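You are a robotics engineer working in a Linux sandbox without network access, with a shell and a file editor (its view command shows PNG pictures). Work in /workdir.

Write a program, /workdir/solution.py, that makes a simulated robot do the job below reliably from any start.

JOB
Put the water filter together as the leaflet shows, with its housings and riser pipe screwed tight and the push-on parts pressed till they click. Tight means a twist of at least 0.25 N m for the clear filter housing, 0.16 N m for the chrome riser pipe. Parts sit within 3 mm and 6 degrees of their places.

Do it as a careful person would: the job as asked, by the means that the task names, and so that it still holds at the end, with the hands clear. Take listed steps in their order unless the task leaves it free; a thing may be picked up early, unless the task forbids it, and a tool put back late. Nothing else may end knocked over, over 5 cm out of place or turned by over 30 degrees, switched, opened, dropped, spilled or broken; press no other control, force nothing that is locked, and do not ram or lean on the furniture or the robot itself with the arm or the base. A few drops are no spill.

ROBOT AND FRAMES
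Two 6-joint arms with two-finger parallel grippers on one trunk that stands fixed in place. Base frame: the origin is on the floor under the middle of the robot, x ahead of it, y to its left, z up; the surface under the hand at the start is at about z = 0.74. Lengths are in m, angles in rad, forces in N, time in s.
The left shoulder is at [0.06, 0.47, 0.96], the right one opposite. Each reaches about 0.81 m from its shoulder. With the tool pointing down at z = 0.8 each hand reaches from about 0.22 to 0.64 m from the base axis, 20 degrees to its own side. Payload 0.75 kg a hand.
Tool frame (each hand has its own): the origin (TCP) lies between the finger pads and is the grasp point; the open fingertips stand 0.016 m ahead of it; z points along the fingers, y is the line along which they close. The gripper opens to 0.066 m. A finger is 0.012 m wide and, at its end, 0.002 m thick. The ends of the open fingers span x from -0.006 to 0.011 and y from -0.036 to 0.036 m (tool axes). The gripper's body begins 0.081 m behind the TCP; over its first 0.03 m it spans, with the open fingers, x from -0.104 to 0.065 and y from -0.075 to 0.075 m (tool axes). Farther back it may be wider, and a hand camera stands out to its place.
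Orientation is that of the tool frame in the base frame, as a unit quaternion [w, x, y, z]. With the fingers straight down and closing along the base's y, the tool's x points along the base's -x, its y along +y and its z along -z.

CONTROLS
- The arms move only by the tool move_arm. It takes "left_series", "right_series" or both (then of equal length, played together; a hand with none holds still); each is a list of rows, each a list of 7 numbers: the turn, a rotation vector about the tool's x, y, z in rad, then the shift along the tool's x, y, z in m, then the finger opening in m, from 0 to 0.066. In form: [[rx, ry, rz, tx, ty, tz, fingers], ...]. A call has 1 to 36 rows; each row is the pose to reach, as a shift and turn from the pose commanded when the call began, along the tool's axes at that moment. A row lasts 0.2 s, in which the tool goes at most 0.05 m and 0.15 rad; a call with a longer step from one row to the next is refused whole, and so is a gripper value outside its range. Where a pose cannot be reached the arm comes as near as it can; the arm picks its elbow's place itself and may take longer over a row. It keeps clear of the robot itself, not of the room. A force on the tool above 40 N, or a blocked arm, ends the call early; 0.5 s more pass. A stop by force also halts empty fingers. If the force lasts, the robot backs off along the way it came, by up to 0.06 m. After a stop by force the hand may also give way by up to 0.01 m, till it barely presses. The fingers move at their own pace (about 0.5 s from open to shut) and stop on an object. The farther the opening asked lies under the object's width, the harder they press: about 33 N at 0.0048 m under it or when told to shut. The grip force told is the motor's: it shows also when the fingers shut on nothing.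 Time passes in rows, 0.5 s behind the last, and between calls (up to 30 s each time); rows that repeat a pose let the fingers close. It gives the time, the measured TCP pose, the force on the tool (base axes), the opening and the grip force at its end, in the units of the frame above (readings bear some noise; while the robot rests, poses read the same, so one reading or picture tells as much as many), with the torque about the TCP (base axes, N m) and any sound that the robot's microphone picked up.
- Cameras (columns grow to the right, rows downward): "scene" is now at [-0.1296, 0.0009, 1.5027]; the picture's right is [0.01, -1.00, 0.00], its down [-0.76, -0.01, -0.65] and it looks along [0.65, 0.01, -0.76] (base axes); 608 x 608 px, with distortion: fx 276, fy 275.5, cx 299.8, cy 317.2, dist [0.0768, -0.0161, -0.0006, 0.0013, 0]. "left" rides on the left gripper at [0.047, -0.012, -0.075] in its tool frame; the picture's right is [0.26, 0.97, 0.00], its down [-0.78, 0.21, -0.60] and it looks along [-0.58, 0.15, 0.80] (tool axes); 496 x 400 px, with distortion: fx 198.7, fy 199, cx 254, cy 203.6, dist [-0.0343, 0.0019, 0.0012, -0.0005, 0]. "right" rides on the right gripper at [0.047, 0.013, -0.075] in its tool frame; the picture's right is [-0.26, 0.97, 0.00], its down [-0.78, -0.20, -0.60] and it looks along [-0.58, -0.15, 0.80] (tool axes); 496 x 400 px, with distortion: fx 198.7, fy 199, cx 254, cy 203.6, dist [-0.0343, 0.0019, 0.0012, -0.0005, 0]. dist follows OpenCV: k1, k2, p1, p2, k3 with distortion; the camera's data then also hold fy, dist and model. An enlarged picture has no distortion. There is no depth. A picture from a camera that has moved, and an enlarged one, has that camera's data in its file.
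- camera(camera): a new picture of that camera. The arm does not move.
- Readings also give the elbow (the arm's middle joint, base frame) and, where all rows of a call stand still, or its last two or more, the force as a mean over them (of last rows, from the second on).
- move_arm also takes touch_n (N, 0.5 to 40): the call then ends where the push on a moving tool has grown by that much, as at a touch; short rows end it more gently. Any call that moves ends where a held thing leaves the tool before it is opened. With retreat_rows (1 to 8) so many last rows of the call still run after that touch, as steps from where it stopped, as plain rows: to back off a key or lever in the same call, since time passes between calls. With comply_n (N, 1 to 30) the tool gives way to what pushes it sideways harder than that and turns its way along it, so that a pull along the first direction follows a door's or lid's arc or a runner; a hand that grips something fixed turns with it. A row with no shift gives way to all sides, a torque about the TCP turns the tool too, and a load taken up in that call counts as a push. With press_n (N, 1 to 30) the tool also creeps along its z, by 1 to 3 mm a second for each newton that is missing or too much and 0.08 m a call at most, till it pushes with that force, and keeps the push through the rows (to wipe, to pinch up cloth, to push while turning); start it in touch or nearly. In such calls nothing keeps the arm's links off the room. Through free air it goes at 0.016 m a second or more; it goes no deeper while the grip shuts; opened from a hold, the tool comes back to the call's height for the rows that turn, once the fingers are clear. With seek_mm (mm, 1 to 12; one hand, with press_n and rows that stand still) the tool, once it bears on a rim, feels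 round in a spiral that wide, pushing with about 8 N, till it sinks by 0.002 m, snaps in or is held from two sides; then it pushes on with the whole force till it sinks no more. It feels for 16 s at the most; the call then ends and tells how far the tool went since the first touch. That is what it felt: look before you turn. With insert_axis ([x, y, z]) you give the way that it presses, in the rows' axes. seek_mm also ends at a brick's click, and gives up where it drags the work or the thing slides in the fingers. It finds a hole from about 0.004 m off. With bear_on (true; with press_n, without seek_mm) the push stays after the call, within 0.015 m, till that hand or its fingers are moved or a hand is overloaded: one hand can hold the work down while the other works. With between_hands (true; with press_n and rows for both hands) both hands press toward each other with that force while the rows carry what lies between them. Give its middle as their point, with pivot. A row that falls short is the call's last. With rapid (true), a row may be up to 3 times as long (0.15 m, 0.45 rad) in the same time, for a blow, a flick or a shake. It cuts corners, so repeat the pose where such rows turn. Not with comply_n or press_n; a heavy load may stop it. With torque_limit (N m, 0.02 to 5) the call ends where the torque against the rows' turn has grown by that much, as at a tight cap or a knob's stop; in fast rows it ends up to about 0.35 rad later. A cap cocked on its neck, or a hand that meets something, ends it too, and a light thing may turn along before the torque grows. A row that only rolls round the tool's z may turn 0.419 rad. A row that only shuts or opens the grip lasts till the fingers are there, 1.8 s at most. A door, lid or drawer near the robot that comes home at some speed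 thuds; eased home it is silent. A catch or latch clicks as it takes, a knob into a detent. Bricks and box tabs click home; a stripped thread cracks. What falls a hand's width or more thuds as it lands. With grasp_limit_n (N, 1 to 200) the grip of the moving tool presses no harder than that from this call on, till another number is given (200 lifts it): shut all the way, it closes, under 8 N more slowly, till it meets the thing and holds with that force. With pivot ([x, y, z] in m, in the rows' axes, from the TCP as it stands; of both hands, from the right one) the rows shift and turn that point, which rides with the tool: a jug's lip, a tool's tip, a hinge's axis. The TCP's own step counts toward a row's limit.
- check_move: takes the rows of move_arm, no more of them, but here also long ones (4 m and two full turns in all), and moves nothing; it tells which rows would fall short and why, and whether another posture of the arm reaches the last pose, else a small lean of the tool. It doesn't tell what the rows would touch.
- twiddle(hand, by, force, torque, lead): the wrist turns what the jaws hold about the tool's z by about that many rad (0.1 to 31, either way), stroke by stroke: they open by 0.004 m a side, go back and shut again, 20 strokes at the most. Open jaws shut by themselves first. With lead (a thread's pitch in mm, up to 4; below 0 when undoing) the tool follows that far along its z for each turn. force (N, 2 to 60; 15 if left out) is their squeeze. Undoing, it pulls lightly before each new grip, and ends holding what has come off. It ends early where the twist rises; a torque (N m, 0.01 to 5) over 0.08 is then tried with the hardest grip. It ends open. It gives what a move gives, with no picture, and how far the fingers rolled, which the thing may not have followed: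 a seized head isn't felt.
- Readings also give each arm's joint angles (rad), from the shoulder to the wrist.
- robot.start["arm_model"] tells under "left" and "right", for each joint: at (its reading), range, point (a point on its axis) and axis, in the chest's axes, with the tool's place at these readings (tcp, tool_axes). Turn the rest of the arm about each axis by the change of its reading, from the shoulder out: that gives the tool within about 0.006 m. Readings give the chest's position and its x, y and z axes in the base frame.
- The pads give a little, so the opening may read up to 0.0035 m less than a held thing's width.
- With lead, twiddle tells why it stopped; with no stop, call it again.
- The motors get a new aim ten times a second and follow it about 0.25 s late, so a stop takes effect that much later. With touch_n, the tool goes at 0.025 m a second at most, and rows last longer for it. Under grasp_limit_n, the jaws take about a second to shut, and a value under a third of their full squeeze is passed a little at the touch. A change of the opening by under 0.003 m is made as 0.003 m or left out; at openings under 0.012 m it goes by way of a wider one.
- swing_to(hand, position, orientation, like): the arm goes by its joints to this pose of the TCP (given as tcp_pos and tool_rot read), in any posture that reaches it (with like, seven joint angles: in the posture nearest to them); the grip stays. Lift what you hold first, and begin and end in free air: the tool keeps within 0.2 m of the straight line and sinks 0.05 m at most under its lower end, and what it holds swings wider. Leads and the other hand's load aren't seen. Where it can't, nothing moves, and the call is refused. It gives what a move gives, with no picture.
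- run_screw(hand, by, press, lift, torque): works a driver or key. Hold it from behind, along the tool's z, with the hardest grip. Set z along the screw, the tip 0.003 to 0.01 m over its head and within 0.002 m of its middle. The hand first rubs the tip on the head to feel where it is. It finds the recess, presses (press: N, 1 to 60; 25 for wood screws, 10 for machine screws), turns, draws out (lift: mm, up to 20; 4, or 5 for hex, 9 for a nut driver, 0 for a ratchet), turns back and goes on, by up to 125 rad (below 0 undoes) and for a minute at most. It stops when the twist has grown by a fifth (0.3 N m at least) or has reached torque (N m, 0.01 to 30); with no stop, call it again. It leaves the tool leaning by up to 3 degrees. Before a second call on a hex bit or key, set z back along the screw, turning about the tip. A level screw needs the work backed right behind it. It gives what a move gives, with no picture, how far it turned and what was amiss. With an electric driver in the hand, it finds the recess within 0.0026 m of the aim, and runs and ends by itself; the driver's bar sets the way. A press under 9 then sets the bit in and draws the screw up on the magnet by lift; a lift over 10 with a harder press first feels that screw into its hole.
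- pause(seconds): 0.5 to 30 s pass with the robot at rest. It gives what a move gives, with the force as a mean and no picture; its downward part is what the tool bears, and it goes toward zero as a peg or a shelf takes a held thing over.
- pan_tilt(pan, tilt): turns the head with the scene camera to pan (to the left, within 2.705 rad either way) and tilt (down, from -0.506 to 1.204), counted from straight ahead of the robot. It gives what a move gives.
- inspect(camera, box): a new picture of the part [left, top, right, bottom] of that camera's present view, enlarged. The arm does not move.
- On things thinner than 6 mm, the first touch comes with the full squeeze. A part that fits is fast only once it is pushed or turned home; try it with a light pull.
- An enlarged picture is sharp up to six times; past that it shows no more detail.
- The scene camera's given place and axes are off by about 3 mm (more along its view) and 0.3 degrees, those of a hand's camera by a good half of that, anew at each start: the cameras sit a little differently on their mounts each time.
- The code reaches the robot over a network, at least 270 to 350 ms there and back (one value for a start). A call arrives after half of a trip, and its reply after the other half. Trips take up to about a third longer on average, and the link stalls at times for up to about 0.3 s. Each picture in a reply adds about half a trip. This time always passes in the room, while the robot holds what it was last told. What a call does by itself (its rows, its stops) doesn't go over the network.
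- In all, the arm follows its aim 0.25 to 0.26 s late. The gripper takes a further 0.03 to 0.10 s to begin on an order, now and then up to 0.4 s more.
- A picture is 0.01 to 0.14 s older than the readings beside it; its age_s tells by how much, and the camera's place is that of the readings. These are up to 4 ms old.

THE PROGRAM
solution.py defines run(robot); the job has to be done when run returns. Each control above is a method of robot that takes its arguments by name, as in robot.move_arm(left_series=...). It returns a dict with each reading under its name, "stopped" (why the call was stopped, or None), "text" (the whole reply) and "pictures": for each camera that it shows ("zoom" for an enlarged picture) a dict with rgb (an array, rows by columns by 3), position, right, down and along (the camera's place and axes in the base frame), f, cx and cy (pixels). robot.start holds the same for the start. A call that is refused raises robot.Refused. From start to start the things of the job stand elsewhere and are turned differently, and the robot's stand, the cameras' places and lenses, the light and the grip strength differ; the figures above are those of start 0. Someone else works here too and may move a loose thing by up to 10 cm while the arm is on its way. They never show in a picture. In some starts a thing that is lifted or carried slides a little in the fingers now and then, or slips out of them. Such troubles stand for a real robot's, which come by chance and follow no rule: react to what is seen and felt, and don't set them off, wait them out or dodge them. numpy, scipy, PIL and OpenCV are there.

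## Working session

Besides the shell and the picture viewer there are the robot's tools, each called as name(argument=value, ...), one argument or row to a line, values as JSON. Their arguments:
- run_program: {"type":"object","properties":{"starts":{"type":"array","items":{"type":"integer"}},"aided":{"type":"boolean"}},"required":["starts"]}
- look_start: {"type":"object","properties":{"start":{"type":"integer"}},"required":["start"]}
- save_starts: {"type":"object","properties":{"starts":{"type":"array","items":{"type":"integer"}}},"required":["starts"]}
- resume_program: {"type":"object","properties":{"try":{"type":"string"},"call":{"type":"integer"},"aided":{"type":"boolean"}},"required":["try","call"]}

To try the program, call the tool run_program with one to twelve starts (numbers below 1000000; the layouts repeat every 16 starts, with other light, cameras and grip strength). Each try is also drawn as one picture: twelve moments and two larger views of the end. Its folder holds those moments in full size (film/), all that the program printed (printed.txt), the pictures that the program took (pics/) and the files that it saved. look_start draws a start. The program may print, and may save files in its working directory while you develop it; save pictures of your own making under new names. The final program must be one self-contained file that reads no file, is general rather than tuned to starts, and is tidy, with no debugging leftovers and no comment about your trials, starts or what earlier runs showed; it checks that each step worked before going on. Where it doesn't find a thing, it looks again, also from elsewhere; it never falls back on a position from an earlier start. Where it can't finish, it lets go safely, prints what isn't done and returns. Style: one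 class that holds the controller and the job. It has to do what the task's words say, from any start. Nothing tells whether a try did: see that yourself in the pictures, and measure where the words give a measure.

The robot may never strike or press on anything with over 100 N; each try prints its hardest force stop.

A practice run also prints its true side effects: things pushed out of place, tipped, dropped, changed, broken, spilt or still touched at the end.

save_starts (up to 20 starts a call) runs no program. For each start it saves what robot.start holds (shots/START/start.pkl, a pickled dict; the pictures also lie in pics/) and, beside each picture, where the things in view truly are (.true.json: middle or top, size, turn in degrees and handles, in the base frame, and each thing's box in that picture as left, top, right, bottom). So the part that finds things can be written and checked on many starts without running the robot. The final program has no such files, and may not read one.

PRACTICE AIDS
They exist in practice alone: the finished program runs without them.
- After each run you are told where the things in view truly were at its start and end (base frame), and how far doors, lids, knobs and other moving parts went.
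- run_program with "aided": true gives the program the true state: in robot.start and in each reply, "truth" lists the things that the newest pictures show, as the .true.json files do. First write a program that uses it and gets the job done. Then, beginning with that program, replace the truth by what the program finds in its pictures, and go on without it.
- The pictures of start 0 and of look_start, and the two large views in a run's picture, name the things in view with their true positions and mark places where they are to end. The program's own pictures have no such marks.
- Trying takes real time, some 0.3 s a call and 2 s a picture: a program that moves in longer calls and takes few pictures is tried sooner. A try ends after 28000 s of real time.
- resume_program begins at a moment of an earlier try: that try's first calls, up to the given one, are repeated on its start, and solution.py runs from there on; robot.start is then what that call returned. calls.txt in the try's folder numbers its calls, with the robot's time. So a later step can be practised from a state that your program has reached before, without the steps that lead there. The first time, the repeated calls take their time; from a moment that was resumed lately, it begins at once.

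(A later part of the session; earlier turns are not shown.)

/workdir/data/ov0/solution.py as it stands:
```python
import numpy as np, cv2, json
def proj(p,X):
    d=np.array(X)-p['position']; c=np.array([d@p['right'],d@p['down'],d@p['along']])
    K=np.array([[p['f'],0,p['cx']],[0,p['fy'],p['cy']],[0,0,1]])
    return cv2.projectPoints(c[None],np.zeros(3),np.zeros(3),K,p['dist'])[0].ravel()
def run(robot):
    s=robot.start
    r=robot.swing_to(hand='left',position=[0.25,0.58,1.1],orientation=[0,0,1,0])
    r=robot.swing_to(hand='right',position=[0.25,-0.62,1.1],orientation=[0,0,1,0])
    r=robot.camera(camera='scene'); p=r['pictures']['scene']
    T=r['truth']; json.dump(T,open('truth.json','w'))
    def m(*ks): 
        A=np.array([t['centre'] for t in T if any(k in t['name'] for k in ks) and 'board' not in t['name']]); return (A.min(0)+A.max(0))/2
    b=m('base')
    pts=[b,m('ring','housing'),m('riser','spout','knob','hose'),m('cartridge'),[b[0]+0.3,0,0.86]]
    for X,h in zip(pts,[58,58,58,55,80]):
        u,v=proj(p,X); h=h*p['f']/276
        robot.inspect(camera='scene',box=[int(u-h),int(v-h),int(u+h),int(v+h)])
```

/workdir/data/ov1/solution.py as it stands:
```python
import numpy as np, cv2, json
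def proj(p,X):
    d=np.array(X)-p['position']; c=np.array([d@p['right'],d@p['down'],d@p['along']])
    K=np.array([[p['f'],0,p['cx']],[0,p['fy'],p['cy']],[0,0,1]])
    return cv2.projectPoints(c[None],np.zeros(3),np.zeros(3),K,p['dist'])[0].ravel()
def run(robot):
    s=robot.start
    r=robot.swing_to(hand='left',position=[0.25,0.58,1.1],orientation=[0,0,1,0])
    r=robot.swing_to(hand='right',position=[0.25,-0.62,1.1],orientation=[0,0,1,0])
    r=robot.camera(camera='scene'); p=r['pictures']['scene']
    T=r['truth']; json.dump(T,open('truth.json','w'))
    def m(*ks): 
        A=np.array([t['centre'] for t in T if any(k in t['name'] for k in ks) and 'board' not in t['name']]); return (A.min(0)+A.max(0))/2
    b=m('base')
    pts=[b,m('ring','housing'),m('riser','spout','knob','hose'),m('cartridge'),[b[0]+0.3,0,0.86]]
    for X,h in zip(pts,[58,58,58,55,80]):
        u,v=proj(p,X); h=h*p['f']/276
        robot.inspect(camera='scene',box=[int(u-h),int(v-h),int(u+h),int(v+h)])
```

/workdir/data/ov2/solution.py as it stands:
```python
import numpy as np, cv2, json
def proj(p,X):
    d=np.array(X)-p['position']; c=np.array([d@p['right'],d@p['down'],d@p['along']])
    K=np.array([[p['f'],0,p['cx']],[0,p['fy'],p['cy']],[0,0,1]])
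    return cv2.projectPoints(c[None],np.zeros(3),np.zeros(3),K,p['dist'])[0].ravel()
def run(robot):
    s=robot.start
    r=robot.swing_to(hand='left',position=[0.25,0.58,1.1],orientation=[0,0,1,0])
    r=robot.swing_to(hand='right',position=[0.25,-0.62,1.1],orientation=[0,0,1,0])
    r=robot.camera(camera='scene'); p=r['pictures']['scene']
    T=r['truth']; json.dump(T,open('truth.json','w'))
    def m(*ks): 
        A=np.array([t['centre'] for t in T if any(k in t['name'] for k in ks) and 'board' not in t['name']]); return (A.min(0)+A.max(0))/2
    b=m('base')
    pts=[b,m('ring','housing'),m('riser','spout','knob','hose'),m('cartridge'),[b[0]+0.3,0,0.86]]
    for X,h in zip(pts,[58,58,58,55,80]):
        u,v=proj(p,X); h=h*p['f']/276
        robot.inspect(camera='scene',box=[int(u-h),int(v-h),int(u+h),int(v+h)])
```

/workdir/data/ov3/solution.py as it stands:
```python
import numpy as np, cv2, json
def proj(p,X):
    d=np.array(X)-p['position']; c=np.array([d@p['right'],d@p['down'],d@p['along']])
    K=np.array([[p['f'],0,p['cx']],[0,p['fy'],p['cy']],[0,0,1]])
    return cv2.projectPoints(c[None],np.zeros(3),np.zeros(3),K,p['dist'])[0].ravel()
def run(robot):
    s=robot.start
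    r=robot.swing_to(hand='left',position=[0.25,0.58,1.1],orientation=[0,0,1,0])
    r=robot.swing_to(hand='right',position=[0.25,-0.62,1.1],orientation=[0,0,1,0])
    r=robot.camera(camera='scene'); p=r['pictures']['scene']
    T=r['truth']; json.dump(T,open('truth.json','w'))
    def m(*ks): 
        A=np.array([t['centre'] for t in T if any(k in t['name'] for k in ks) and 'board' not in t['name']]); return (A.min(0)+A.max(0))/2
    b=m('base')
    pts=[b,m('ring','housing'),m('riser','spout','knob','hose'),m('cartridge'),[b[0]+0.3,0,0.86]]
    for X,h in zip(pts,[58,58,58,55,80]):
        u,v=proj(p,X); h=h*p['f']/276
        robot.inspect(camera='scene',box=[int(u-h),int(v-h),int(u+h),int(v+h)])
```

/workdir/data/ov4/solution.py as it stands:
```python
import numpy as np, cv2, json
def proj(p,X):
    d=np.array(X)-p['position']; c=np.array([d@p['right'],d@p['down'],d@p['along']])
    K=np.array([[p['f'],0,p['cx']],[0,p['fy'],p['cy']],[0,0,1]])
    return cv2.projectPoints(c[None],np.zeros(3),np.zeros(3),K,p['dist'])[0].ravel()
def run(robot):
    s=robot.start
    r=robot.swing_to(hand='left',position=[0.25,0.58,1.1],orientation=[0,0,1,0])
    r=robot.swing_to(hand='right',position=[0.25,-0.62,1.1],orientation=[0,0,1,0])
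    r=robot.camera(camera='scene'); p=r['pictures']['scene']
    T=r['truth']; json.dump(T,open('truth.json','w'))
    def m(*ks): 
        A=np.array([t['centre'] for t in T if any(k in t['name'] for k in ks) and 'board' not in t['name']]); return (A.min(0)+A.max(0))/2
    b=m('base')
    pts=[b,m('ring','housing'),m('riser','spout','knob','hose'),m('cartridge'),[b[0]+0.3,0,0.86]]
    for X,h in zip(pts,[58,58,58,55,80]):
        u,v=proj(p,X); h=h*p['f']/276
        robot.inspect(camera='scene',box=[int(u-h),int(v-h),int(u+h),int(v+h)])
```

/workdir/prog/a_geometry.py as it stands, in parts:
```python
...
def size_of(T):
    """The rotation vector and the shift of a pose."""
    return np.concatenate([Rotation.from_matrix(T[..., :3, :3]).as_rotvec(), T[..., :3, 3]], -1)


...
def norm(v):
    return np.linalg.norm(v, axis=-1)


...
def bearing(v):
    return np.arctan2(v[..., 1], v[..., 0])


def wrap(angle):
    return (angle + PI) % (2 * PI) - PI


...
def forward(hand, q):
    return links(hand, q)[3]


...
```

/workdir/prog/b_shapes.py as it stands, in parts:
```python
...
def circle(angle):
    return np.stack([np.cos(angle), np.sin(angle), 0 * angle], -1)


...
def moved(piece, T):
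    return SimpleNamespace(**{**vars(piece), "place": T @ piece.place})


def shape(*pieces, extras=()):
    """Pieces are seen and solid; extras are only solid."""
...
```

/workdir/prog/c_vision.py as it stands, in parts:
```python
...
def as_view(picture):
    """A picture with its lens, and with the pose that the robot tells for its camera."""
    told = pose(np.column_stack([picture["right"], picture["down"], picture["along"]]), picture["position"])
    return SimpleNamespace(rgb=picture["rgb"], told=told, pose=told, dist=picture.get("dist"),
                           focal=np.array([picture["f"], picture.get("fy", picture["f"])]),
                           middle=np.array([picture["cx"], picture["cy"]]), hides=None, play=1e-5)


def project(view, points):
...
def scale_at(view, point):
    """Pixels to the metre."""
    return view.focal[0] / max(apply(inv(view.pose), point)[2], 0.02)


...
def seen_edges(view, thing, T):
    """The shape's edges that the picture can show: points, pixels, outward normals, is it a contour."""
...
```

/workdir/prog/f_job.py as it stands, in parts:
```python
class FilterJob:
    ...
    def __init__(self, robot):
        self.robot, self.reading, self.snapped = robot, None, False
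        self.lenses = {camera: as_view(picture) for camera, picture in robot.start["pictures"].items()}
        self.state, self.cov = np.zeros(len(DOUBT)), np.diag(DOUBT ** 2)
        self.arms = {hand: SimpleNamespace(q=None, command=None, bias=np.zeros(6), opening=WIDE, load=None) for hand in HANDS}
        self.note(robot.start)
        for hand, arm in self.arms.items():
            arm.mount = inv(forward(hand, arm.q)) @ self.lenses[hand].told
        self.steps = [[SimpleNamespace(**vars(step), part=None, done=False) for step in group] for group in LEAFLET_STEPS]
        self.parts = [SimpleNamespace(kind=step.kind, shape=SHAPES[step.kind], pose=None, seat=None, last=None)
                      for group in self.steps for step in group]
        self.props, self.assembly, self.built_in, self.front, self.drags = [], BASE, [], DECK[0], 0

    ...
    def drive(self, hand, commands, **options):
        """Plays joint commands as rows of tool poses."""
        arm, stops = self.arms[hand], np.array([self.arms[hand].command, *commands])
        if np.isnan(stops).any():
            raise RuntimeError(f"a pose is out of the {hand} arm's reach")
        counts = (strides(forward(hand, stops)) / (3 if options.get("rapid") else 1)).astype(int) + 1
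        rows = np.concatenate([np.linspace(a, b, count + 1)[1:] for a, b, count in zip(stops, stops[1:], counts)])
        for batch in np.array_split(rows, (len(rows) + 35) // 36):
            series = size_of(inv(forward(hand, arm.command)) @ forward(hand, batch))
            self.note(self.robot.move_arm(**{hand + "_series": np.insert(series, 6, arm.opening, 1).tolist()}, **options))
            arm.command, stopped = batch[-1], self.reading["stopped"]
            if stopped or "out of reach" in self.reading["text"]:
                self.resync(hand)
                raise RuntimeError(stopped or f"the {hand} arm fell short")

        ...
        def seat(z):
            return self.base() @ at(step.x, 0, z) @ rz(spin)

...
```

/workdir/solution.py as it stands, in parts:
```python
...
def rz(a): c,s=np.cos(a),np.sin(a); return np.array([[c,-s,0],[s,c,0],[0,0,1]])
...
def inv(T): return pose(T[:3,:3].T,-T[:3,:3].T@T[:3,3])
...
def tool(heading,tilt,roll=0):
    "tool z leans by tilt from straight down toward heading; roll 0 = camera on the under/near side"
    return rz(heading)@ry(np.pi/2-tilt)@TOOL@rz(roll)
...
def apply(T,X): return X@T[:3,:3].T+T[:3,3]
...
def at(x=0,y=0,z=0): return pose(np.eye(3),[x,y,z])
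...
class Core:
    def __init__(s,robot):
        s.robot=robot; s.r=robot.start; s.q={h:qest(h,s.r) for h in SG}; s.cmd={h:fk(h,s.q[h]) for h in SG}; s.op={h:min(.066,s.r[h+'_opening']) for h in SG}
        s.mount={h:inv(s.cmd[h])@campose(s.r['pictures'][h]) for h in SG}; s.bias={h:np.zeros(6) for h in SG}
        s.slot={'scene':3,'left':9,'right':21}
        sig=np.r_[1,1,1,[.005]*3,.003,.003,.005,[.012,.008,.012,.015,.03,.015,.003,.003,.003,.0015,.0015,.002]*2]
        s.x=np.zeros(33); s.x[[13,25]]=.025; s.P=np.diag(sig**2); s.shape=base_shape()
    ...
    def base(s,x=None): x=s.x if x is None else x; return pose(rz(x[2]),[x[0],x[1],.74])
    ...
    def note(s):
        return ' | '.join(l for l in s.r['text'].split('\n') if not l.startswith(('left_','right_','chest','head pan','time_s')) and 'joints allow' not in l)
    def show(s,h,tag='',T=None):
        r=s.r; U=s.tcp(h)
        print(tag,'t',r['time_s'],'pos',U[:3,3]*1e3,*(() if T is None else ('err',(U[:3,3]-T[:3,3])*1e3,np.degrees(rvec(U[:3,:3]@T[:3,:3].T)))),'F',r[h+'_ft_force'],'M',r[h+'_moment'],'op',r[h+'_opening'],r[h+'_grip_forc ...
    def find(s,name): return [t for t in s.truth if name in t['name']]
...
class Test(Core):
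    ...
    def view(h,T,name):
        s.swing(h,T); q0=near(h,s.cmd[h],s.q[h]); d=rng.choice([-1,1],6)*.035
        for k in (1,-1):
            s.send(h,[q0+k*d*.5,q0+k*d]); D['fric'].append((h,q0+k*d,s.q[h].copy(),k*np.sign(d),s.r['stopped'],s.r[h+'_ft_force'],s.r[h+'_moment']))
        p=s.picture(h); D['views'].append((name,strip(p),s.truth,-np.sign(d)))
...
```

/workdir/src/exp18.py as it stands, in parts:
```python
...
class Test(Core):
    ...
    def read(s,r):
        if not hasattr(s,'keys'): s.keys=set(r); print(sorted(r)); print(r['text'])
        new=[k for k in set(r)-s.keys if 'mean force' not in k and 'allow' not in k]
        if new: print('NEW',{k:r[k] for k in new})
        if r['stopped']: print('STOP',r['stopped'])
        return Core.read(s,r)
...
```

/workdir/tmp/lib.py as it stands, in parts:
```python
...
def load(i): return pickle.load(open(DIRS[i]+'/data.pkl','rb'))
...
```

```bash
cd /workdir && python - <<'E'
import pickle
d=pickle.load(open('runs/028_start20/data.pkl','rb'))
print(d.keys())
for t in d['truth']: print(t)
E
cat runs/028_start20/calls.txt | head -20; cat runs/028_start20/printed.txt | head
```

```text
dict_keys(['tiles', 'views', 'fric', 'mount', 'scene', 'truth'])
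{'name': 'white filter base', 'centre': [0.535, -0.057, 0.764], 'size': [0.316, 0.09, 0.048], 'yaw': -168.0, 'tilt': 0, 'foot_top_z': [0.74, 0.788]}
{'name': 'red seal ring', 'centre': [0.398, 0.327, 0.757], 'size': [0.053, 0.053, 0.004], 'yaw': 90.0, 'tilt': 0, 'foot_top_z': [0.755, 0.759]}
{'name': 'white sediment cartridge', 'centre': [0.566, -0.345, 0.788], 'size': [0.03, 0.03, 0.08], 'yaw': -151.0, 'tilt': 0, 'foot_top_z': [0.748, 0.828]}
{'name': 'red seal ring', 'centre': [0.398, 0.249, 0.757], 'size': [0.053, 0.053, 0.004], 'yaw': 90.0, 'tilt': 0, 'foot_top_z': [0.755, 0.759]}
{'name': 'black carbon cartridge', 'centre': [0.608, -0.468, 0.788], 'size': [0.03, 0.03, 0.08], 'yaw': -157.0, 'tilt': 0, 'foot_top_z': [0.748, 0.828]}
{'name': 'red seal ring', 'centre': [0.399, 0.171, 0.757], 'size': [0.053, 0.053, 0.004], 'yaw': 90.0, 'tilt': 0, 'foot_top_z': [0.755, 0.759]}
{'name': 'green mineral cartridge', 'centre': [0.681, -0.245, 0.78], 'size': [0.03, 0.03, 0.08], 'yaw': 32.0, 'tilt': 0, 'foot_top_z': [0.74, 0.82]}
{'name': 'clear filter housing', 'centre': [0.528, 0.328, 0.793], 'size': [0.054, 0.054, 0.091], 'yaw': 90.0, 'tilt': 0, 'foot_top_z': [0.748, 0.839]}
{'name': 'clear filter housing', 'centre': [0.528, 0.25, 0.793], 'size': [0.054, 0.054, 0.091], 'yaw': 90.0, 'tilt': 0, 'foot_top_z': [0.748, 0.839]}
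{'name': 'clear filter housing', 'centre': [0.529, 0.172, 0.793], 'size': [0.054, 0.054, 0.091], 'yaw': 90.0, 'tilt': 0, 'foot_top_z': [0.748, 0.839]}
{'name': 'chrome riser pipe', 'centre': [0.517, -0.285, 0.761], 'size': [0.028, 0.028, 0.088], 'yaw': 74.0, 'tilt': 93, 'foot_top_z': [0.744, 0.777]}
{'name': 'chrome swivel spout', 'centre': [0.489, -0.456, 0.757], 'size': [0.024, 0.072, 0.037], 'yaw': 164.0, 'tilt': 90, 'foot_top_z': [0.74, 0.773]}
{'name': 'blue tap knob', 'centre': [0.372, -0.392, 0.756], 'size': [0.026, 0.026, 0.016], 'yaw': 168.0, 'tilt': 0, 'foot_top_z': [0.748, 0.764]}
{'name': 'orange hose connector', 'centre': [0.446, -0.384, 0.757], 'size': [0.018, 0.018, 0.043], 'yaw': -71.0, 'tilt': 90, 'foot_top_z': [0.748, 0.766]}
1 0.9 s swing_to
2 5.0 s move_arm
3 6.1 s swing_to
4 9.6 s move_arm
5 10.0 s camera
6 10.6 s inspect
7 11.2 s inspect
8 11.8 s inspect
9 12.3 s inspect
10 12.9 s inspect
11 13.4 s inspect
12 14.0 s inspect
13 17.1 s move_arm
14 20.1 s move_arm
15 21.6 s move_arm
16 23.1 s move_arm
17 23.4 s camera
18 27.1 s move_arm
19 28.7 s move_arm
20 30.1 s move_arm
```

```bash
cd /workdir && cat > prog/z_dev.py <<'E'


# ================================================================ development only
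import pickle, time, traceback, io, json, os
np.set_printoptions(precision=1, suppress=True, linewidth=200)
KEY = {'base': 'base', 'ring': 'ring', 'white s': 'white', 'black': 'black', 'green m': 'green', 'clear': 'housing', 'riser': 'riser',
       'spout': 'spout', 'knob': 'knob', 'connector': 'connector'}
def tkind(t): return ([v for k, v in KEY.items() if k in t['name']] + [t['name']])[0]
NAMED = {**SHAPES, 'BASE': BASE, 'GB': GREEN_BOARD, 'BB': BEIGE_BOARD, 'LEAF': LEAFLET}
CFG = json.load(open('/workdir/cfg.json'))
LOG = open('log.txt', 'w', buffering=1)
DEV = SimpleNamespace(t=0, n=0, truth=[], pics=0, job=None, depth=0, views=[])
def log(*a): print('%4d %6.1f %s' % (DEV.n, DEV.t, ' ' * DEV.depth), *a, file=LOG)

class Proxy:
    def __init__(s, robot): s.r, s.start, s.Refused = robot, robot.start, robot.Refused
    def __getattr__(s, name):
        f = getattr(s.r, name)
        def call(**k):
            try: r = f(**k)
            except s.Refused as e:
                DEV.n += CFG.get('count_refused', 1); log('REFUSED', name, str(e)[:300]); raise
            DEV.n += 1; DEV.t = r.get('time_s', DEV.t)
            if r.get('truth'): DEV.truth = r['truth']
            if r.get('heard'): log('HEARD', r['heard'])
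            if r.get('stopped') or 'out of reach' in r['text']: log('STOP', name, r.get('stopped'), '|', r['text'][:300].replace('\n', ' '))
            return r
        return call

def vs_truth(kind, T, thing=None):
    thing = thing or SHAPES[kind]; c = apply(T, thing.centre); L = [t for t in DEV.truth if tkind(t) == kind]
    if not L: return 'no truth'
    t = min(L, key=lambda t: norm(t['centre'] - c)); B = [t for t in DEV.truth if tkind(t) == 'base']
    e = (DEV.job.base()[:3, 3] + .024 * UP - B[0]['centre']) if B else 0
    return 'd=%s%s tilt %d/%d' % ((c - t['centre'] - e) * 1000, '' if B else '(abs)', np.degrees(np.arccos(min(T[2, 2], 1))), t['tilt'])

def on_base(kind):
    B = [t for t in DEV.truth if tkind(t) == 'base']
    if not B: return ''
    T = at(*B[0]['centre'][:2], TABLE) @ rz(np.radians(B[0]['yaw']))
    L = [(apply(inv(T), np.array(t['centre'])), t) for t in DEV.truth if tkind(t) == kind]
    return ' '.join('%s t%d y%d' % (np.round(p * 1000), t['tilt'], np.degrees(wrap(np.radians(t['yaw'] - B[0]['yaw'])))) for p, t in L if norm(p[:2]) < .2 and abs(p[1]) < .07)

def overlay(tag, views, thing, T, size=360):
    ims = []
    for v in views:
        k = 2; im = cv2.resize(v.rgb, None, fx=k, fy=k, interpolation=cv2.INTER_CUBIC)
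        for p in seen_edges(v, thing, T)[1][:, 1::2].reshape(-1, 2): cv2.circle(im, (int(round((p[0] + .5) * k - .5)), int(round((p[1] + .5) * k - .5))), 1, (255, 0, 255), -1)
        c = apply(T, thing.centre); half = min(max(1.5 * thing.radius, .045) * scale_at(v, c) * k, 600); u = project(v, c) * k; s = size / 2 / half
        ims.append(cv2.warpAffine(cv2.GaussianBlur(im, (0, 0), max(.3, .35 / s)), np.array([[s, 0, size / 2 - s * u[0]], [0, s, size / 2 - s * u[1]]]), (size, size)))
    os.makedirs('ov', exist_ok=True); cv2.imwrite('ov/%04d_%s.jpg' % (DEV.n, tag), np.hstack(ims)[..., ::-1], [cv2.IMWRITE_JPEG_QUALITY, 88])

class P(pickle.Pickler):
    def persistent_id(s, o):
        if isinstance(o, SimpleNamespace):
            for k, v in NAMED.items():
                if v is o: return k
class U(pickle.Unpickler):
    def persistent_load(s, k): return NAMED[k]

_track, _locate, _large = track, locate, locate_large
def track(views, thing, T, prior):
    r = _track(views, thing, T, prior); DEV.fit, DEV.views = r, views
    name = ([k for k, v in NAMED.items() if v is thing] + ['BASE'])[0]
    if name != 'BASE' and CFG.get('ov', 1) or r.quality < .3: overlay(name, views, thing, r.pose)
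    if name != 'BASE': log('track', name, [v.camera for v in views], 'q%.2f n%d' % (r.quality, r.count), 'off', r.offset * 1000, 'sd', np.sqrt(np.diag(r.cov)) * 1000, vs_truth(name, r.pose), on_base(name))
    return r
def locate(views, paints, kind, seed, heights):
    r = _locate(views, paints, kind, seed, heights)
    log('locate', kind, [v.camera for v in views], '%.2f' % r[0], '' if r[1] is None else vs_truth(kind, r[1]))
    if r[1] is not None: overlay('loc_' + kind, views, SHAPES[kind], r[1])
    return r
def locate_large(view, paints, thing, span):
    r = _large(view, paints, thing, span); log('large', ([k for k, v in NAMED.items() if v is thing] + ['BASE'])[0], '%.2f' % r[0], '' if r[1] is None else (r[1][:2, 3] * 1000, round(np.degrees(bearing(r[1][:3, 0])))))
    return r

def desc(G): return 'lean%.1f%s az%.1f z%.0f' % (np.arccos(np.clip(-G[2, 2], -1, 1)), 'u' if G[2, 0] > 0 else 'd', bearing(G[:3, 2]), G[2, 3] * 1000)

class Dev(FilterJob):
    def picture(s, *a):
        v = super().picture(*a)
        if s.reading.get('truth'): DEV.truth = s.reading['truth']
        return v
    def sight(s, view):
        b = s.state.copy(); ok = super().sight(view); f = DEV.fit
        if not ok or CFG.get('sight', 0) or norm(f.offset[3:]) > .002: log('sight', view.camera, ok, 'q%.2f n%d' % (f.quality, f.count), 'off', f.offset * 1000)
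        return ok
    def calibrate(s, hand):
        super().calibrate(hand); log('cal', hand, s.state[SLOTS[hand]] * 1000, 'base', s.state[:3] * 1000, vs_truth('base', s.base(), SimpleNamespace(centre=.024 * UP)))
    def next_plan(s, steps):
        t = time.process_time(); p = super().next_plan(steps)
        log('PLAN', p.part.kind, p.step.x, p.hand, '%.1f' % p.cost, desc(p.grasp), 'spin %.2f' % p.spin, 'rest' if p.rest is not None else '', '%.1fs' % (time.process_time() - t)); return p
    def plan_strokes(s, part, how):
        r = super().plan_strokes(part, how); log('strokes', r[0], desc(r[1]), '%.1f' % (r[3] - r[2])); return r
    def twist(s, hand):
        r = super().twist(hand); DEV.tw.append(round(r, 2)); return r
    def turn(s, step, how, angle):
        DEV.tw = []; a = bearing(step.part.seat[:3, 0]); z = step.part.seat[2, 3]
        try: return super().turn(step, how, angle)
        finally: log('turned', step.kind, 'dz %.1f' % ((z - step.part.seat[2, 3]) * 1000), 'twist', *DEV.tw)
    def press(s, hand, T, newtons):
        super().press(hand, T, newtons); log('press', newtons, 'dz', (s.tool(hand)[:3, 3] - T[:3, 3]) * 1000, 'F', np.array(s.reading[hand + '_ft_force']), 'op', s.reading[hand + '_opening'])
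    def grip(s, hand, opening, squeeze=200):
        super().grip(hand, opening, squeeze)
        if opening == 0 and DEV.quiet < 2: log('grip', s.reading[hand + '_opening'], s.reading[hand + '_grip_force'])
        DEV.quiet += 1 - 2 * (opening > 0) * 0
    def settle(s, hand, T, tolerance, tries=4):
        super().settle(hand, T, tolerance, tries); m = size_of(inv(T) @ s.tool(hand))
        if norm(m[3:]) > 1.5 * tolerance: log('unsettled', m * 1000, 'tol', tolerance * 1000)
    def advance(s, steps):
        os.makedirs('st', exist_ok=True); d = {k: v for k, v in vars(s).items() if k not in ('robot', 'reading', 'assembly')}
        with open('st/%04d.pkl' % DEV.n, 'wb') as f: P(f).dump(d)
        log('=== ADVANCE', steps[0].kind, 'cpu %.0f' % time.process_time())
        if steps[0].kind == CFG.get('until') or DEV.t > CFG.get('tmax', 1e9): raise KeyboardInterrupt
        super().advance(steps)
    def prepare(s):
        if CFG.get('resume'):
            d = U(open(CFG['resume'], 'rb')).load(); vars(s).update(d); DEV.n = int(os.path.basename(CFG['resume'])[:4]); s.note(s.robot.start)
            s.assembly = shape(*BASE.pieces, *[moved(piece, part.seat) for part in s.built_in for piece in part.shape.pieces])
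            for new, old in zip(sum(LEAFLET_STEPS, []), sum(s.steps, [])): vars(old).update(vars(new))
            raise Resumed
        super().prepare()
class Resumed(Exception): pass

def traced(name):
    f = getattr(Dev, name)
    def g(s, *a, **k):
        log(name, *[x if isinstance(x, (str, int, float)) else getattr(x, 'kind', '') for x in a]); DEV.depth += 1; DEV.quiet = 0
        try: return f(s, *a, **k)
        except RuntimeError as e:
            if not getattr(e, 'told', 0): log('MISHAP', e); e.told = 1
            raise
        finally: DEV.depth -= 1
    setattr(Dev, name, g)
for name in 'survey take put_down insert lower push_home turn check secure drag clear_up set_aside finish'.split():
    if hasattr(Dev, name): traced(name)

def run(robot):
    job = DEV.job = Dev(Proxy(robot)); DEV.quiet = 0
    try:
        if CFG.get('resume'):
            try: job.prepare()
            except Resumed: job.prepare = lambda: None
        job.run()
    except KeyboardInterrupt: log('until')
    except Exception: log('CRASH', traceback.format_exc()); print(traceback.format_exc()[-600:])
    import resource
    log('END cpu %.0f mem %d' % (time.process_time(), resource.getrusage(0).ru_maxrss / 1000), 'undone', [s.kind for s in sum(job.steps, []) if not s.done])
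E
cat > build.sh <<'E'
#!/bin/bash
# build.sh dev '{"until":"white"}' | build.sh final
cd /workdir
if [ "$1" = dev ]; then
  echo "${2:-{\}}" > cfg.json
  (echo "import os; os.environ['OMP_NUM_THREADS']=os.environ['OPENBLAS_NUM_THREADS']='1'"; cat prog/[a-f]_*.py prog/z_dev.py) > solution.py
else cat prog/[a-f]_*.py > solution.py; fi
python3 -m py_compile solution.py
E
chmod +x build.sh; ./build.sh dev '{"until":"housing","sight":1}'; cat cfg.json
```

```text
{"until":"housing","sight":1}
```

run_program(
  starts=[6,0],
  aided=true,
)

```text
start 6: the program ran to its end; ended at 10 s after 5 calls; force stops 0; side effects: none; picture: runs/029_start6/film.png
truly, at the start (base frame, m): white filter base middle [0.372, 0.029, 0.764], turned -112.0 degrees; red seal ring middle [0.299, 0.423, 0.757], turned 88.0 degrees; white sediment cartridge middle [0.485, -0.203, 0.788], turned 96.0 degrees; red seal ring middle [0.297, 0.345, 0.757], turned 88.0 degrees; black carbon cartridge middle [0.583, -0.177, 0.78], turned 4.0 degrees; red seal ring middle [0.294, 0.267, 0.757], turned 88.0 degrees; green mineral cartridge middle [0.508, -0.128, 0.78], turned -63.0 degrees; clear filter housing middle [0.429, 0.419, 0.793], turned 88.0 degrees; clear filter housing middle [0.427, 0.341, 0.793], turned 88.0 degrees; clear filter housing middle [0.424, 0.263, 0.793], turned 88.0 degrees; chrome riser pipe middle [0.328, -0.297, 0.759], turned 53.0 degrees; chrome swivel spout middle [0.383, -0.248, 0.757], turned -38.0 degrees; blue tap knob middle [0.375, -0.395, 0.756], turned 9.0 degrees; orange hose connector middle [0.399, -0.307, 0.757], turned 154.0 degrees; beige cartridge board middle [0.359, -0.293, 0.751], turned -89.0 degrees; green housing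 board middle [0.367, 0.343, 0.747], turned -92.0 degrees
truly, at the end (base frame, m): white filter base middle [0.372, 0.029, 0.764], turned -112.0 degrees; red seal ring middle [0.299, 0.423, 0.757], turned 88.0 degrees; white sediment cartridge middle [0.485, -0.203, 0.788], turned 96.0 degrees; red seal ring middle [0.297, 0.345, 0.757], turned 88.0 degrees; black carbon cartridge middle [0.583, -0.177, 0.78], turned 4.0 degrees; red seal ring middle [0.294, 0.267, 0.757], turned 88.0 degrees; green mineral cartridge middle [0.508, -0.128, 0.78], turned -63.0 degrees; clear filter housing middle [0.429, 0.419, 0.793], turned 88.0 degrees; clear filter housing middle [0.427, 0.341, 0.793], turned 88.0 degrees; clear filter housing middle [0.424, 0.263, 0.793], turned 88.0 degrees; chrome riser pipe middle [0.328, -0.297, 0.759], turned 53.0 degrees; chrome swivel spout middle [0.383, -0.248, 0.757], turned -38.0 degrees; blue tap knob middle [0.375, -0.395, 0.756], turned 9.0 degrees; orange hose connector middle [0.399, -0.307, 0.757], turned 154.0 degrees; green housing board middle [0.367, 0.343, 0.747], turned -92.0 degrees
e in TILES])
                      ~~~~~~~~~~~~^^^^^^^^^^^^^^^^^^^^^^^^^^^^^^^^^^^^^^^^
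  File "solution.py", line 1788, in picture
    v = super().picture(*a)
  File "solution.py", line 1110, in picture
    self.note(self.robot.inspect(camera=camera, box=np.r_[middle - half, middle + half].astype(int).tolist()))
    ~~~~~~~~~^^^^^^^^^^^^^^^^^^^^^^^^^^^^^^^^^^^^^^^^^^^^^^^^^^^^^^^^^^^^^^^^^^^^^^^^^^^^^^^^^^^^^^^^^^^^^^^^^
  File "solution.py", line 924, in note
    q = np.delete(reading[hand + "_joint angles"], 2)
                  ~~~~~~~^^^^^^^^^^^^^^^^^^^^^^^^
KeyError: 'left_joint angles'

start 0: the program ran to its end; ended at 10 s after 5 calls; force stops 0; side effects: none; picture: runs/029_start0/film.png
truly, at the start (base frame, m): white filter base middle [0.436, 0.074, 0.764], turned -168.0 degrees; red seal ring middle [0.362, 0.417, 0.757], turned 101.0 degrees; white sediment cartridge middle [0.511, -0.276, 0.788], turned 48.0 degrees; red seal ring middle [0.377, 0.34, 0.757], turned 101.0 degrees; black carbon cartridge middle [0.573, -0.324, 0.788], turned 89.0 degrees; red seal ring middle [0.391, 0.264, 0.757], turned 101.0 degrees; green mineral cartridge middle [0.632, -0.122, 0.78], turned 44.0 degrees; clear filter housing middle [0.457, 0.421, 0.774], turned -16.0 degrees; clear filter housing middle [0.505, 0.364, 0.793], turned 101.0 degrees; clear filter housing middle [0.481, 0.295, 0.774], turned 90.0 degrees; chrome riser pipe middle [0.441, -0.253, 0.759], turned -98.0 degrees; chrome swivel spout middle [0.387, -0.354, 0.757], turned -108.0 degrees; blue tap knob middle [0.47, -0.336, 0.756], turned 129.0 degrees; orange hose connector middle [0.49, -0.22, 0.757], turned 30.0 degrees; green housing board middle [0.446, 0.353, 0.747], turned -79.0 degrees; beige cartridge board middle [0.445, -0.275, 0.751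], turned -90.0 degrees
truly, at the end (base frame, m): white filter base middle [0.436, 0.074, 0.764], turned -168.0 degrees; red seal ring middle [0.362, 0.417, 0.757], turned 101.0 degrees; white sediment cartridge middle [0.511, -0.276, 0.788], turned 48.0 degrees; red seal ring middle [0.377, 0.34, 0.757], turned 101.0 degrees; black carbon cartridge middle [0.573, -0.324, 0.788], turned 89.0 degrees; red seal ring middle [0.391, 0.264, 0.757], turned 101.0 degrees; green mineral cartridge middle [0.632, -0.122, 0.78], turned 44.0 degrees; clear filter housing middle [0.457, 0.421, 0.774], turned -16.0 degrees; clear filter housing middle [0.505, 0.364, 0.793], turned 101.0 degrees; clear filter housing middle [0.481, 0.295, 0.774], turned 90.0 degrees; chrome riser pipe middle [0.441, -0.253, 0.759], turned -98.0 degrees; chrome swivel spout middle [0.387, -0.354, 0.757], turned -108.0 degrees; blue tap knob middle [0.47, -0.336, 0.756], turned 129.0 degrees; orange hose connector middle [0.49, -0.22, 0.757], turned 30.0 degrees
e in TILES])
                      ~~~~~~~~~~~~^^^^^^^^^^^^^^^^^^^^^^^^^^^^^^^^^^^^^^^^
  File "solution.py", line 1788, in picture
    v = super().picture(*a)
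  File "solution.py", line 1110, in picture
    self.note(self.robot.inspect(camera=camera, box=np.r_[middle - half, middle + half].astype(int).tolist()))
    ~~~~~~~~~^^^^^^^^^^^^^^^^^^^^^^^^^^^^^^^^^^^^^^^^^^^^^^^^^^^^^^^^^^^^^^^^^^^^^^^^^^^^^^^^^^^^^^^^^^^^^^^^^
  File "solution.py", line 924, in note
    q = np.delete(reading[hand + "_joint angles"], 2)
                  ~~~~~~~^^^^^^^^^^^^^^^^^^^^^^^^
KeyError: 'left_joint angles'
```

```bash
cd /workdir && python - <<'E'
import pickle, numpy as np
d=pickle.load(open('runs/028_start20/data.pkl','rb'))
for t in d['tiles'][:3]: print({k:v for k,v in (t if isinstance(t,dict) else t[0]).items() if k!='rgb'})
print({k:v for k,v in d['scene'].items() if k!='rgb'})
for v in d['views'][:4]: print(v[0],{k:v for k,v in v[1].items() if k!='rgb'})
E
cat runs/029_start0/calls.txt; ls runs/029_start0/pics; cat runs/029_start0/pics/*.json | head -50
```

```text
{'position': array([-1.2420e-01, -8.0000e-04,  1.5116e+00]), 'right': array([-0.0094, -1.    ,  0.    ]), 'down': array([-0.6839,  0.0064, -0.7295]), 'along': array([ 0.7295, -0.0069, -0.684 ]), 'f': 1350.0, 'cx': 894.5, 'cy': 20.6, 'age_s': 0.116}
{'position': array([-1.2420e-01, -8.0000e-04,  1.5116e+00]), 'right': array([-0.0094, -1.    ,  0.    ]), 'down': array([-0.6839,  0.0064, -0.7295]), 'along': array([ 0.7295, -0.0068, -0.684 ]), 'f': 1343.1, 'cx': 508.1, 'cy': 31.3, 'age_s': 0.114}
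{'position': array([-1.2420e-01, -8.0000e-04,  1.5116e+00]), 'right': array([-0.0094, -1.    ,  0.    ]), 'down': array([-0.6839,  0.0064, -0.7295]), 'along': array([ 0.7295, -0.0068, -0.684 ]), 'f': 1344.0, 'cx': 122.7, 'cy': 30.9, 'age_s': 0.088}
{'position': array([-1.2420e-01, -8.0000e-04,  1.5116e+00]), 'right': array([-0.0094, -1.    ,  0.    ]), 'down': array([-0.6839,  0.0064, -0.7295]), 'along': array([ 0.7295, -0.0069, -0.684 ]), 'f': 271.7, 'cx': 299.8, 'cy': 317.2, 'fy': 271.1, 'dist': array([ 0.0768, -0.0161, -0.0006,  0.0013,  0.    ]), 'model': 'radial', 'age_s': 0.105, 'name': 'scene', 'rig': array([[-9.40535762e-03, -6.83934161e-01,  7.29483107e-01,
        -1.24200000e-01],
       [-9.99955768e-01,  6.41465133e-03, -6.87849024e-03,
        -8.00000000e-04],
       [ 2.50546634e-05, -7.29515535e-01, -6.83964241e-01,
         1.51160000e+00],
       [ 0.00000000e+00,  0.00000000e+00,  0.00000000e+00,
         1.00000000e+00]]), 'lens': array([[1., 0., 0., 0.],
       [0., 1., 0., 0.],
       [0., 0., 1., 0.],
       [0., 0., 0., 1.]])}
base {'position': array([ 0.3337, -0.0649,  0.9389]), 'right': array([ 0.0248,  0.9708, -0.2387]), 'down': array([0.242 , 0.2258, 0.9436]), 'along': array([ 0.9699, -0.0811, -0.2292]), 'f': 198.7, 'cx': 254.0, 'cy': 203.6, 'fy': 199.0, 'dist': array([-0.0343,  0.0019,  0.0012, -0.0005,  0.    ]), 'model': 'radial', 'age_s': 0.114, 'name': 'left', 'rig': array([[ 0.02478759,  0.24194556,  0.96997316,  0.3337    ],
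       [ 0.97078255,  0.22582724, -0.08113756, -0.0649    ],
       [-0.23867723,  0.94364422, -0.22927881,  0.9389    ],
       [ 0.        ,  0.        ,  0.        ,  1.        ]]), 'lens': array([[1., 0., 0., 0.],
       [0., 1., 0., 0.],
       [0., 0., 1., 0.],
       [0., 0., 0., 1.]]), 'q': array([ 1.13880172,  0.82706299,  0.93330226, -0.64793222,  0.95209794,
        1.20864985])}
base {'position': array([0.5297, 0.1506, 0.92  ]), 'right': array([ 0.9629,  0.234 , -0.1346]), 'down': array([ 0.1892, -0.2299,  0.9546]), 'along': array([ 0.1924, -0.9447, -0.2656]), 'f': 198.7, 'cx': 254.0, 'cy': 203.6, 'fy': 199.0, 'dist': array([-0.0343,  0.0019,  0.0012, -0.0005,  0.    ]), 'model': 'radial', 'age_s': 0.093, 'name': 'left', 'rig': array([[ 0.96289071,  0.18925443,  0.19241687,  0.5297    ],
       [ 0.23395941, -0.22987572, -0.94467992,  0.1506    ],
       [-0.13455289,  0.95464125, -0.26562305,  0.92      ],
       [ 0.        ,  0.        ,  0.        ,  1.        ]]), 'lens': array([[1., 0., 0., 0.],
       [0., 1., 0., 0.],
       [0., 0., 1., 0.],
       [0., 0., 0., 1.]]), 'q': array([ 0.53037427,  0.82439095,  0.99038467,  0.65120622,  1.0143287 ,
       -1.2811967 ])}
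base {'position': array([0.3948, 0.004 , 0.946 ]), 'right': array([0.8258, 0.2335, 0.5134]), 'down': array([-0.2921, -0.6017,  0.7434]), 'along': array([ 0.4825, -0.7638, -0.4286]), 'f': 198.7, 'cx': 254.0, 'cy': 203.6, 'fy': 199.0, 'dist': array([-0.0343,  0.0019,  0.0012, -0.0005,  0.    ]), 'model': 'radial', 'age_s': 0.109, 'name': 'left', 'rig': array([[ 0.8257589 , -0.29208199,  0.48250426,  0.3948    ],
       [ 0.23350108, -0.60168407, -0.7638413 ,  0.004     ],
       [ 0.51341941,  0.74341401, -0.42864451,  0.946     ],
       [ 0.        ,  0.        ,  0.        ,  1.        ]]), 'lens': array([[1., 0., 0., 0.],
       [0., 1., 0., 0.],
       [0., 0., 1., 0.],
       [0., 0., 0., 1.]]), 'q': array([ 1.06463652,  0.80045182,  0.99240471, -0.50858309,  0.85616563,
       -0.36457306])}
base {'position': array([0.4339, 0.1218, 0.9673]), 'right': array([-0.3465, -0.8288,  0.4394]), 'down': array([-0.9376,  0.3199, -0.136 ]), 'along': array([-0.0278, -0.4592, -0.8879]), 'f': 198.7, 'cx': 254.0, 'cy': 203.6, 'fy': 199.0, 'dist': array([-0.0343,  0.0019,  0.0012, -0.0005,  0.    ]), 'model': 'radial', 'age_s': 0.112, 'name': 'left', 'rig': array([[-0.34649748, -0.93763817, -0.02782381,  0.4339    ],
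       [-0.82876257,  0.31988844, -0.45915574,  0.1218    ],
       [ 0.43942246, -0.13603697, -0.88791995,  0.9673    ],
       [ 0.        ,  0.        ,  0.        ,  1.        ]]), 'lens': array([[1., 0., 0., 0.],
       [0., 1., 0., 0.],
       [0., 0., 1., 0.],
       [0., 0., 0., 1.]]), 'q': array([ 0.80072667,  0.3788836 ,  1.93403756, -0.05601931, -0.0589968 ,
       -2.74684337])}
1 0.9 s swing_to
2 1.9 s swing_to
3 5.2 s move_arm
4 9.4 s move_arm
5 9.7 s inspect
000_left.json
000_left.png
000_right.json
000_right.png
000_scene.json
000_scene.png
006_zoom.json
006_zoom.png
{"position": [0.3057, 0.212, 1.1026], "right": [-0.2533, 0.9673, 0.0121], "down": [0.7827, 0.1976, 0.5902], "along": [0.5686, 0.1589, -0.8072], "f": 198.7, "cx": 254.0, "cy": 203.6, "fy": 199.0, "dist": [-0.0343, 0.0019, 0.0012, -0.0005, 0], "model": "radial", "age_s": 0.095}{"position": [0.2235, -0.0878, 1.1546], "right": [0.2522, 0.9675, -0.015], "down": [0.7808, -0.1943, 0.5939], "along": [0.5717, -0.1616, -0.8044], "f": 198.7, "cx": 254.0, "cy": 203.6, "fy": 199.0, "dist": [-0.0343, 0.0019, 0.0012, -0.0005, 0], "model": "radial", "age_s": 0.099}{"position": [-0.1296, 0.0009, 1.5027], "right": [0.0119, -0.9999, 0.0], "down": [-0.7614, -0.009, -0.6482], "along": [0.6481, 0.0077, -0.7615], "f": 276.0, "cx": 299.8, "cy": 317.2, "fy": 275.5, "dist": [0.0768, -0.0161, -0.0006, 0.0013, 0], "model": "radial", "age_s": 0.109}{"position": [-0.1296, 0.0009, 1.5027], "right": [0.0119, -0.9999, 0.0], "down": [-0.7614, -0.009, -0.6482], "along": [0.6481, 0.0077, -0.7615], "f": 1350.6, "cx": 856.1, "cy": 186.3, "age_s": 0.092}
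```

```bash
cd /workdir && python - <<'E'
import re
s=open('prog/f_job.py').read()
s=s.replace('''        self.note(self.robot.inspect(camera=camera, box=np.r_[middle - half, middle + half].astype(int).tolist()))
        view = as_view(self.reading["pictures"]["zoom"])
''','''        box = np.r_[middle - half, middle + half].astype(int).tolist()
        view = as_view(self.robot.inspect(camera=camera, box=box)["pictures"]["zoom"])
''')
open('prog/f_job.py','w').write(s)
s=open('prog/z_dev.py').read()
s=s.replace('''        if s.reading.get('truth'): DEV.truth = s.reading['truth']
''','''        if v.camera != 'scene':
            c = size_of(inv(forward(v.camera, v.q) @ s.arms[v.camera].mount) @ v.told)
            if norm(c[3:]) > .0006: log('creep', c * 1000)
''')
s=s.replace("if r.get('truth'): DEV.truth = r['truth']","""if r.get('truth'):
                new = r['truth']; DEV.truth = new + [t for t in DEV.truth if not any(t['name'] == a['name'] and (norm(np.subtract(t['centre'], a['centre'])) < .03 or tkind(t) not in ('ring', 'housing')) for a in new)]""")
open('prog/z_dev.py','w').write(s)
E
./build.sh dev '{"until":"housing","sight":1}'
```

```text
(no output)
```

run_program(
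  starts=[6],
  aided=true,
)

```text
start 6: the program ran to its end; ended at 659 s after 452 calls; force stops 0; side effects: none; picture: runs/030_start6/film.png
truly, at the start (base frame, m): white filter base middle [0.372, 0.029, 0.764], turned -112.0 degrees; red seal ring middle [0.299, 0.423, 0.757], turned 88.0 degrees; white sediment cartridge middle [0.485, -0.203, 0.788], turned 96.0 degrees; red seal ring middle [0.297, 0.345, 0.757], turned 88.0 degrees; black carbon cartridge middle [0.583, -0.177, 0.78], turned 4.0 degrees; red seal ring middle [0.294, 0.267, 0.757], turned 88.0 degrees; green mineral cartridge middle [0.508, -0.128, 0.78], turned -63.0 degrees; clear filter housing middle [0.429, 0.419, 0.793], turned 88.0 degrees; clear filter housing middle [0.427, 0.341, 0.793], turned 88.0 degrees; clear filter housing middle [0.424, 0.263, 0.793], turned 88.0 degrees; chrome riser pipe middle [0.328, -0.297, 0.759], turned 53.0 degrees; chrome swivel spout middle [0.383, -0.248, 0.757], turned -38.0 degrees; blue tap knob middle [0.375, -0.395, 0.756], turned 9.0 degrees; orange hose connector middle [0.399, -0.307, 0.757], turned 154.0 degrees; beige cartridge board middle [0.359, -0.293, 0.751], turned -89.0 degrees; green housing board middle [0.367, 0.343, 0.747], turned -92.0 degrees
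truly, at the end (base frame, m): white filter base middle [0.372, 0.029, 0.764], turned -112.0 degrees; red seal ring middle [0.402, 0.102, 0.772], turned -132.0 degrees; white sediment cartridge middle [0.401, 0.101, 0.81], turned 135.0 degrees; red seal ring middle [0.372, 0.029, 0.772], turned -28.0 degrees; black carbon cartridge middle [0.583, -0.177, 0.78], turned 4.0 degrees; red seal ring middle [0.343, -0.043, 0.772], turned 5.0 degrees; green mineral cartridge middle [0.508, -0.128, 0.78], turned -63.0 degrees; clear filter housing middle [0.429, 0.419, 0.793], turned 88.0 degrees; clear filter housing middle [0.426, 0.341, 0.793], turned 88.0 degrees; clear filter housing middle [0.424, 0.263, 0.793], turned 88.0 degrees; chrome riser pipe middle [0.328, -0.297, 0.759], turned 53.0 degrees; chrome swivel spout middle [0.383, -0.248, 0.757], turned -38.0 degrees; blue tap knob middle [0.375, -0.395, 0.756], turned 9.0 degrees; orange hose connector middle [0.399, -0.307, 0.757], turned 162.0 degrees
Trying again: the black isn't where it was.
Trying again: the black isn't where it was.
Trying again: the black isn't where it was.
Trying again: the black isn't where it was.
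Trying again: the black isn't where it was.
Trying again: the black isn't where it was.
Trying again: the black isn't where it was.
Trying again: the black isn't where it was.
Trying again: the black isn't where it was.
Trying again: the black isn't where it was.
Trying again: the black isn't where it was.
Trying again: the black isn't where it was.
Trying again: the black isn't where it was.
Trying again: the black isn't where it was.
Not fitted: black, green, housing, housing, housing, connector, riser, spout, knob.
```

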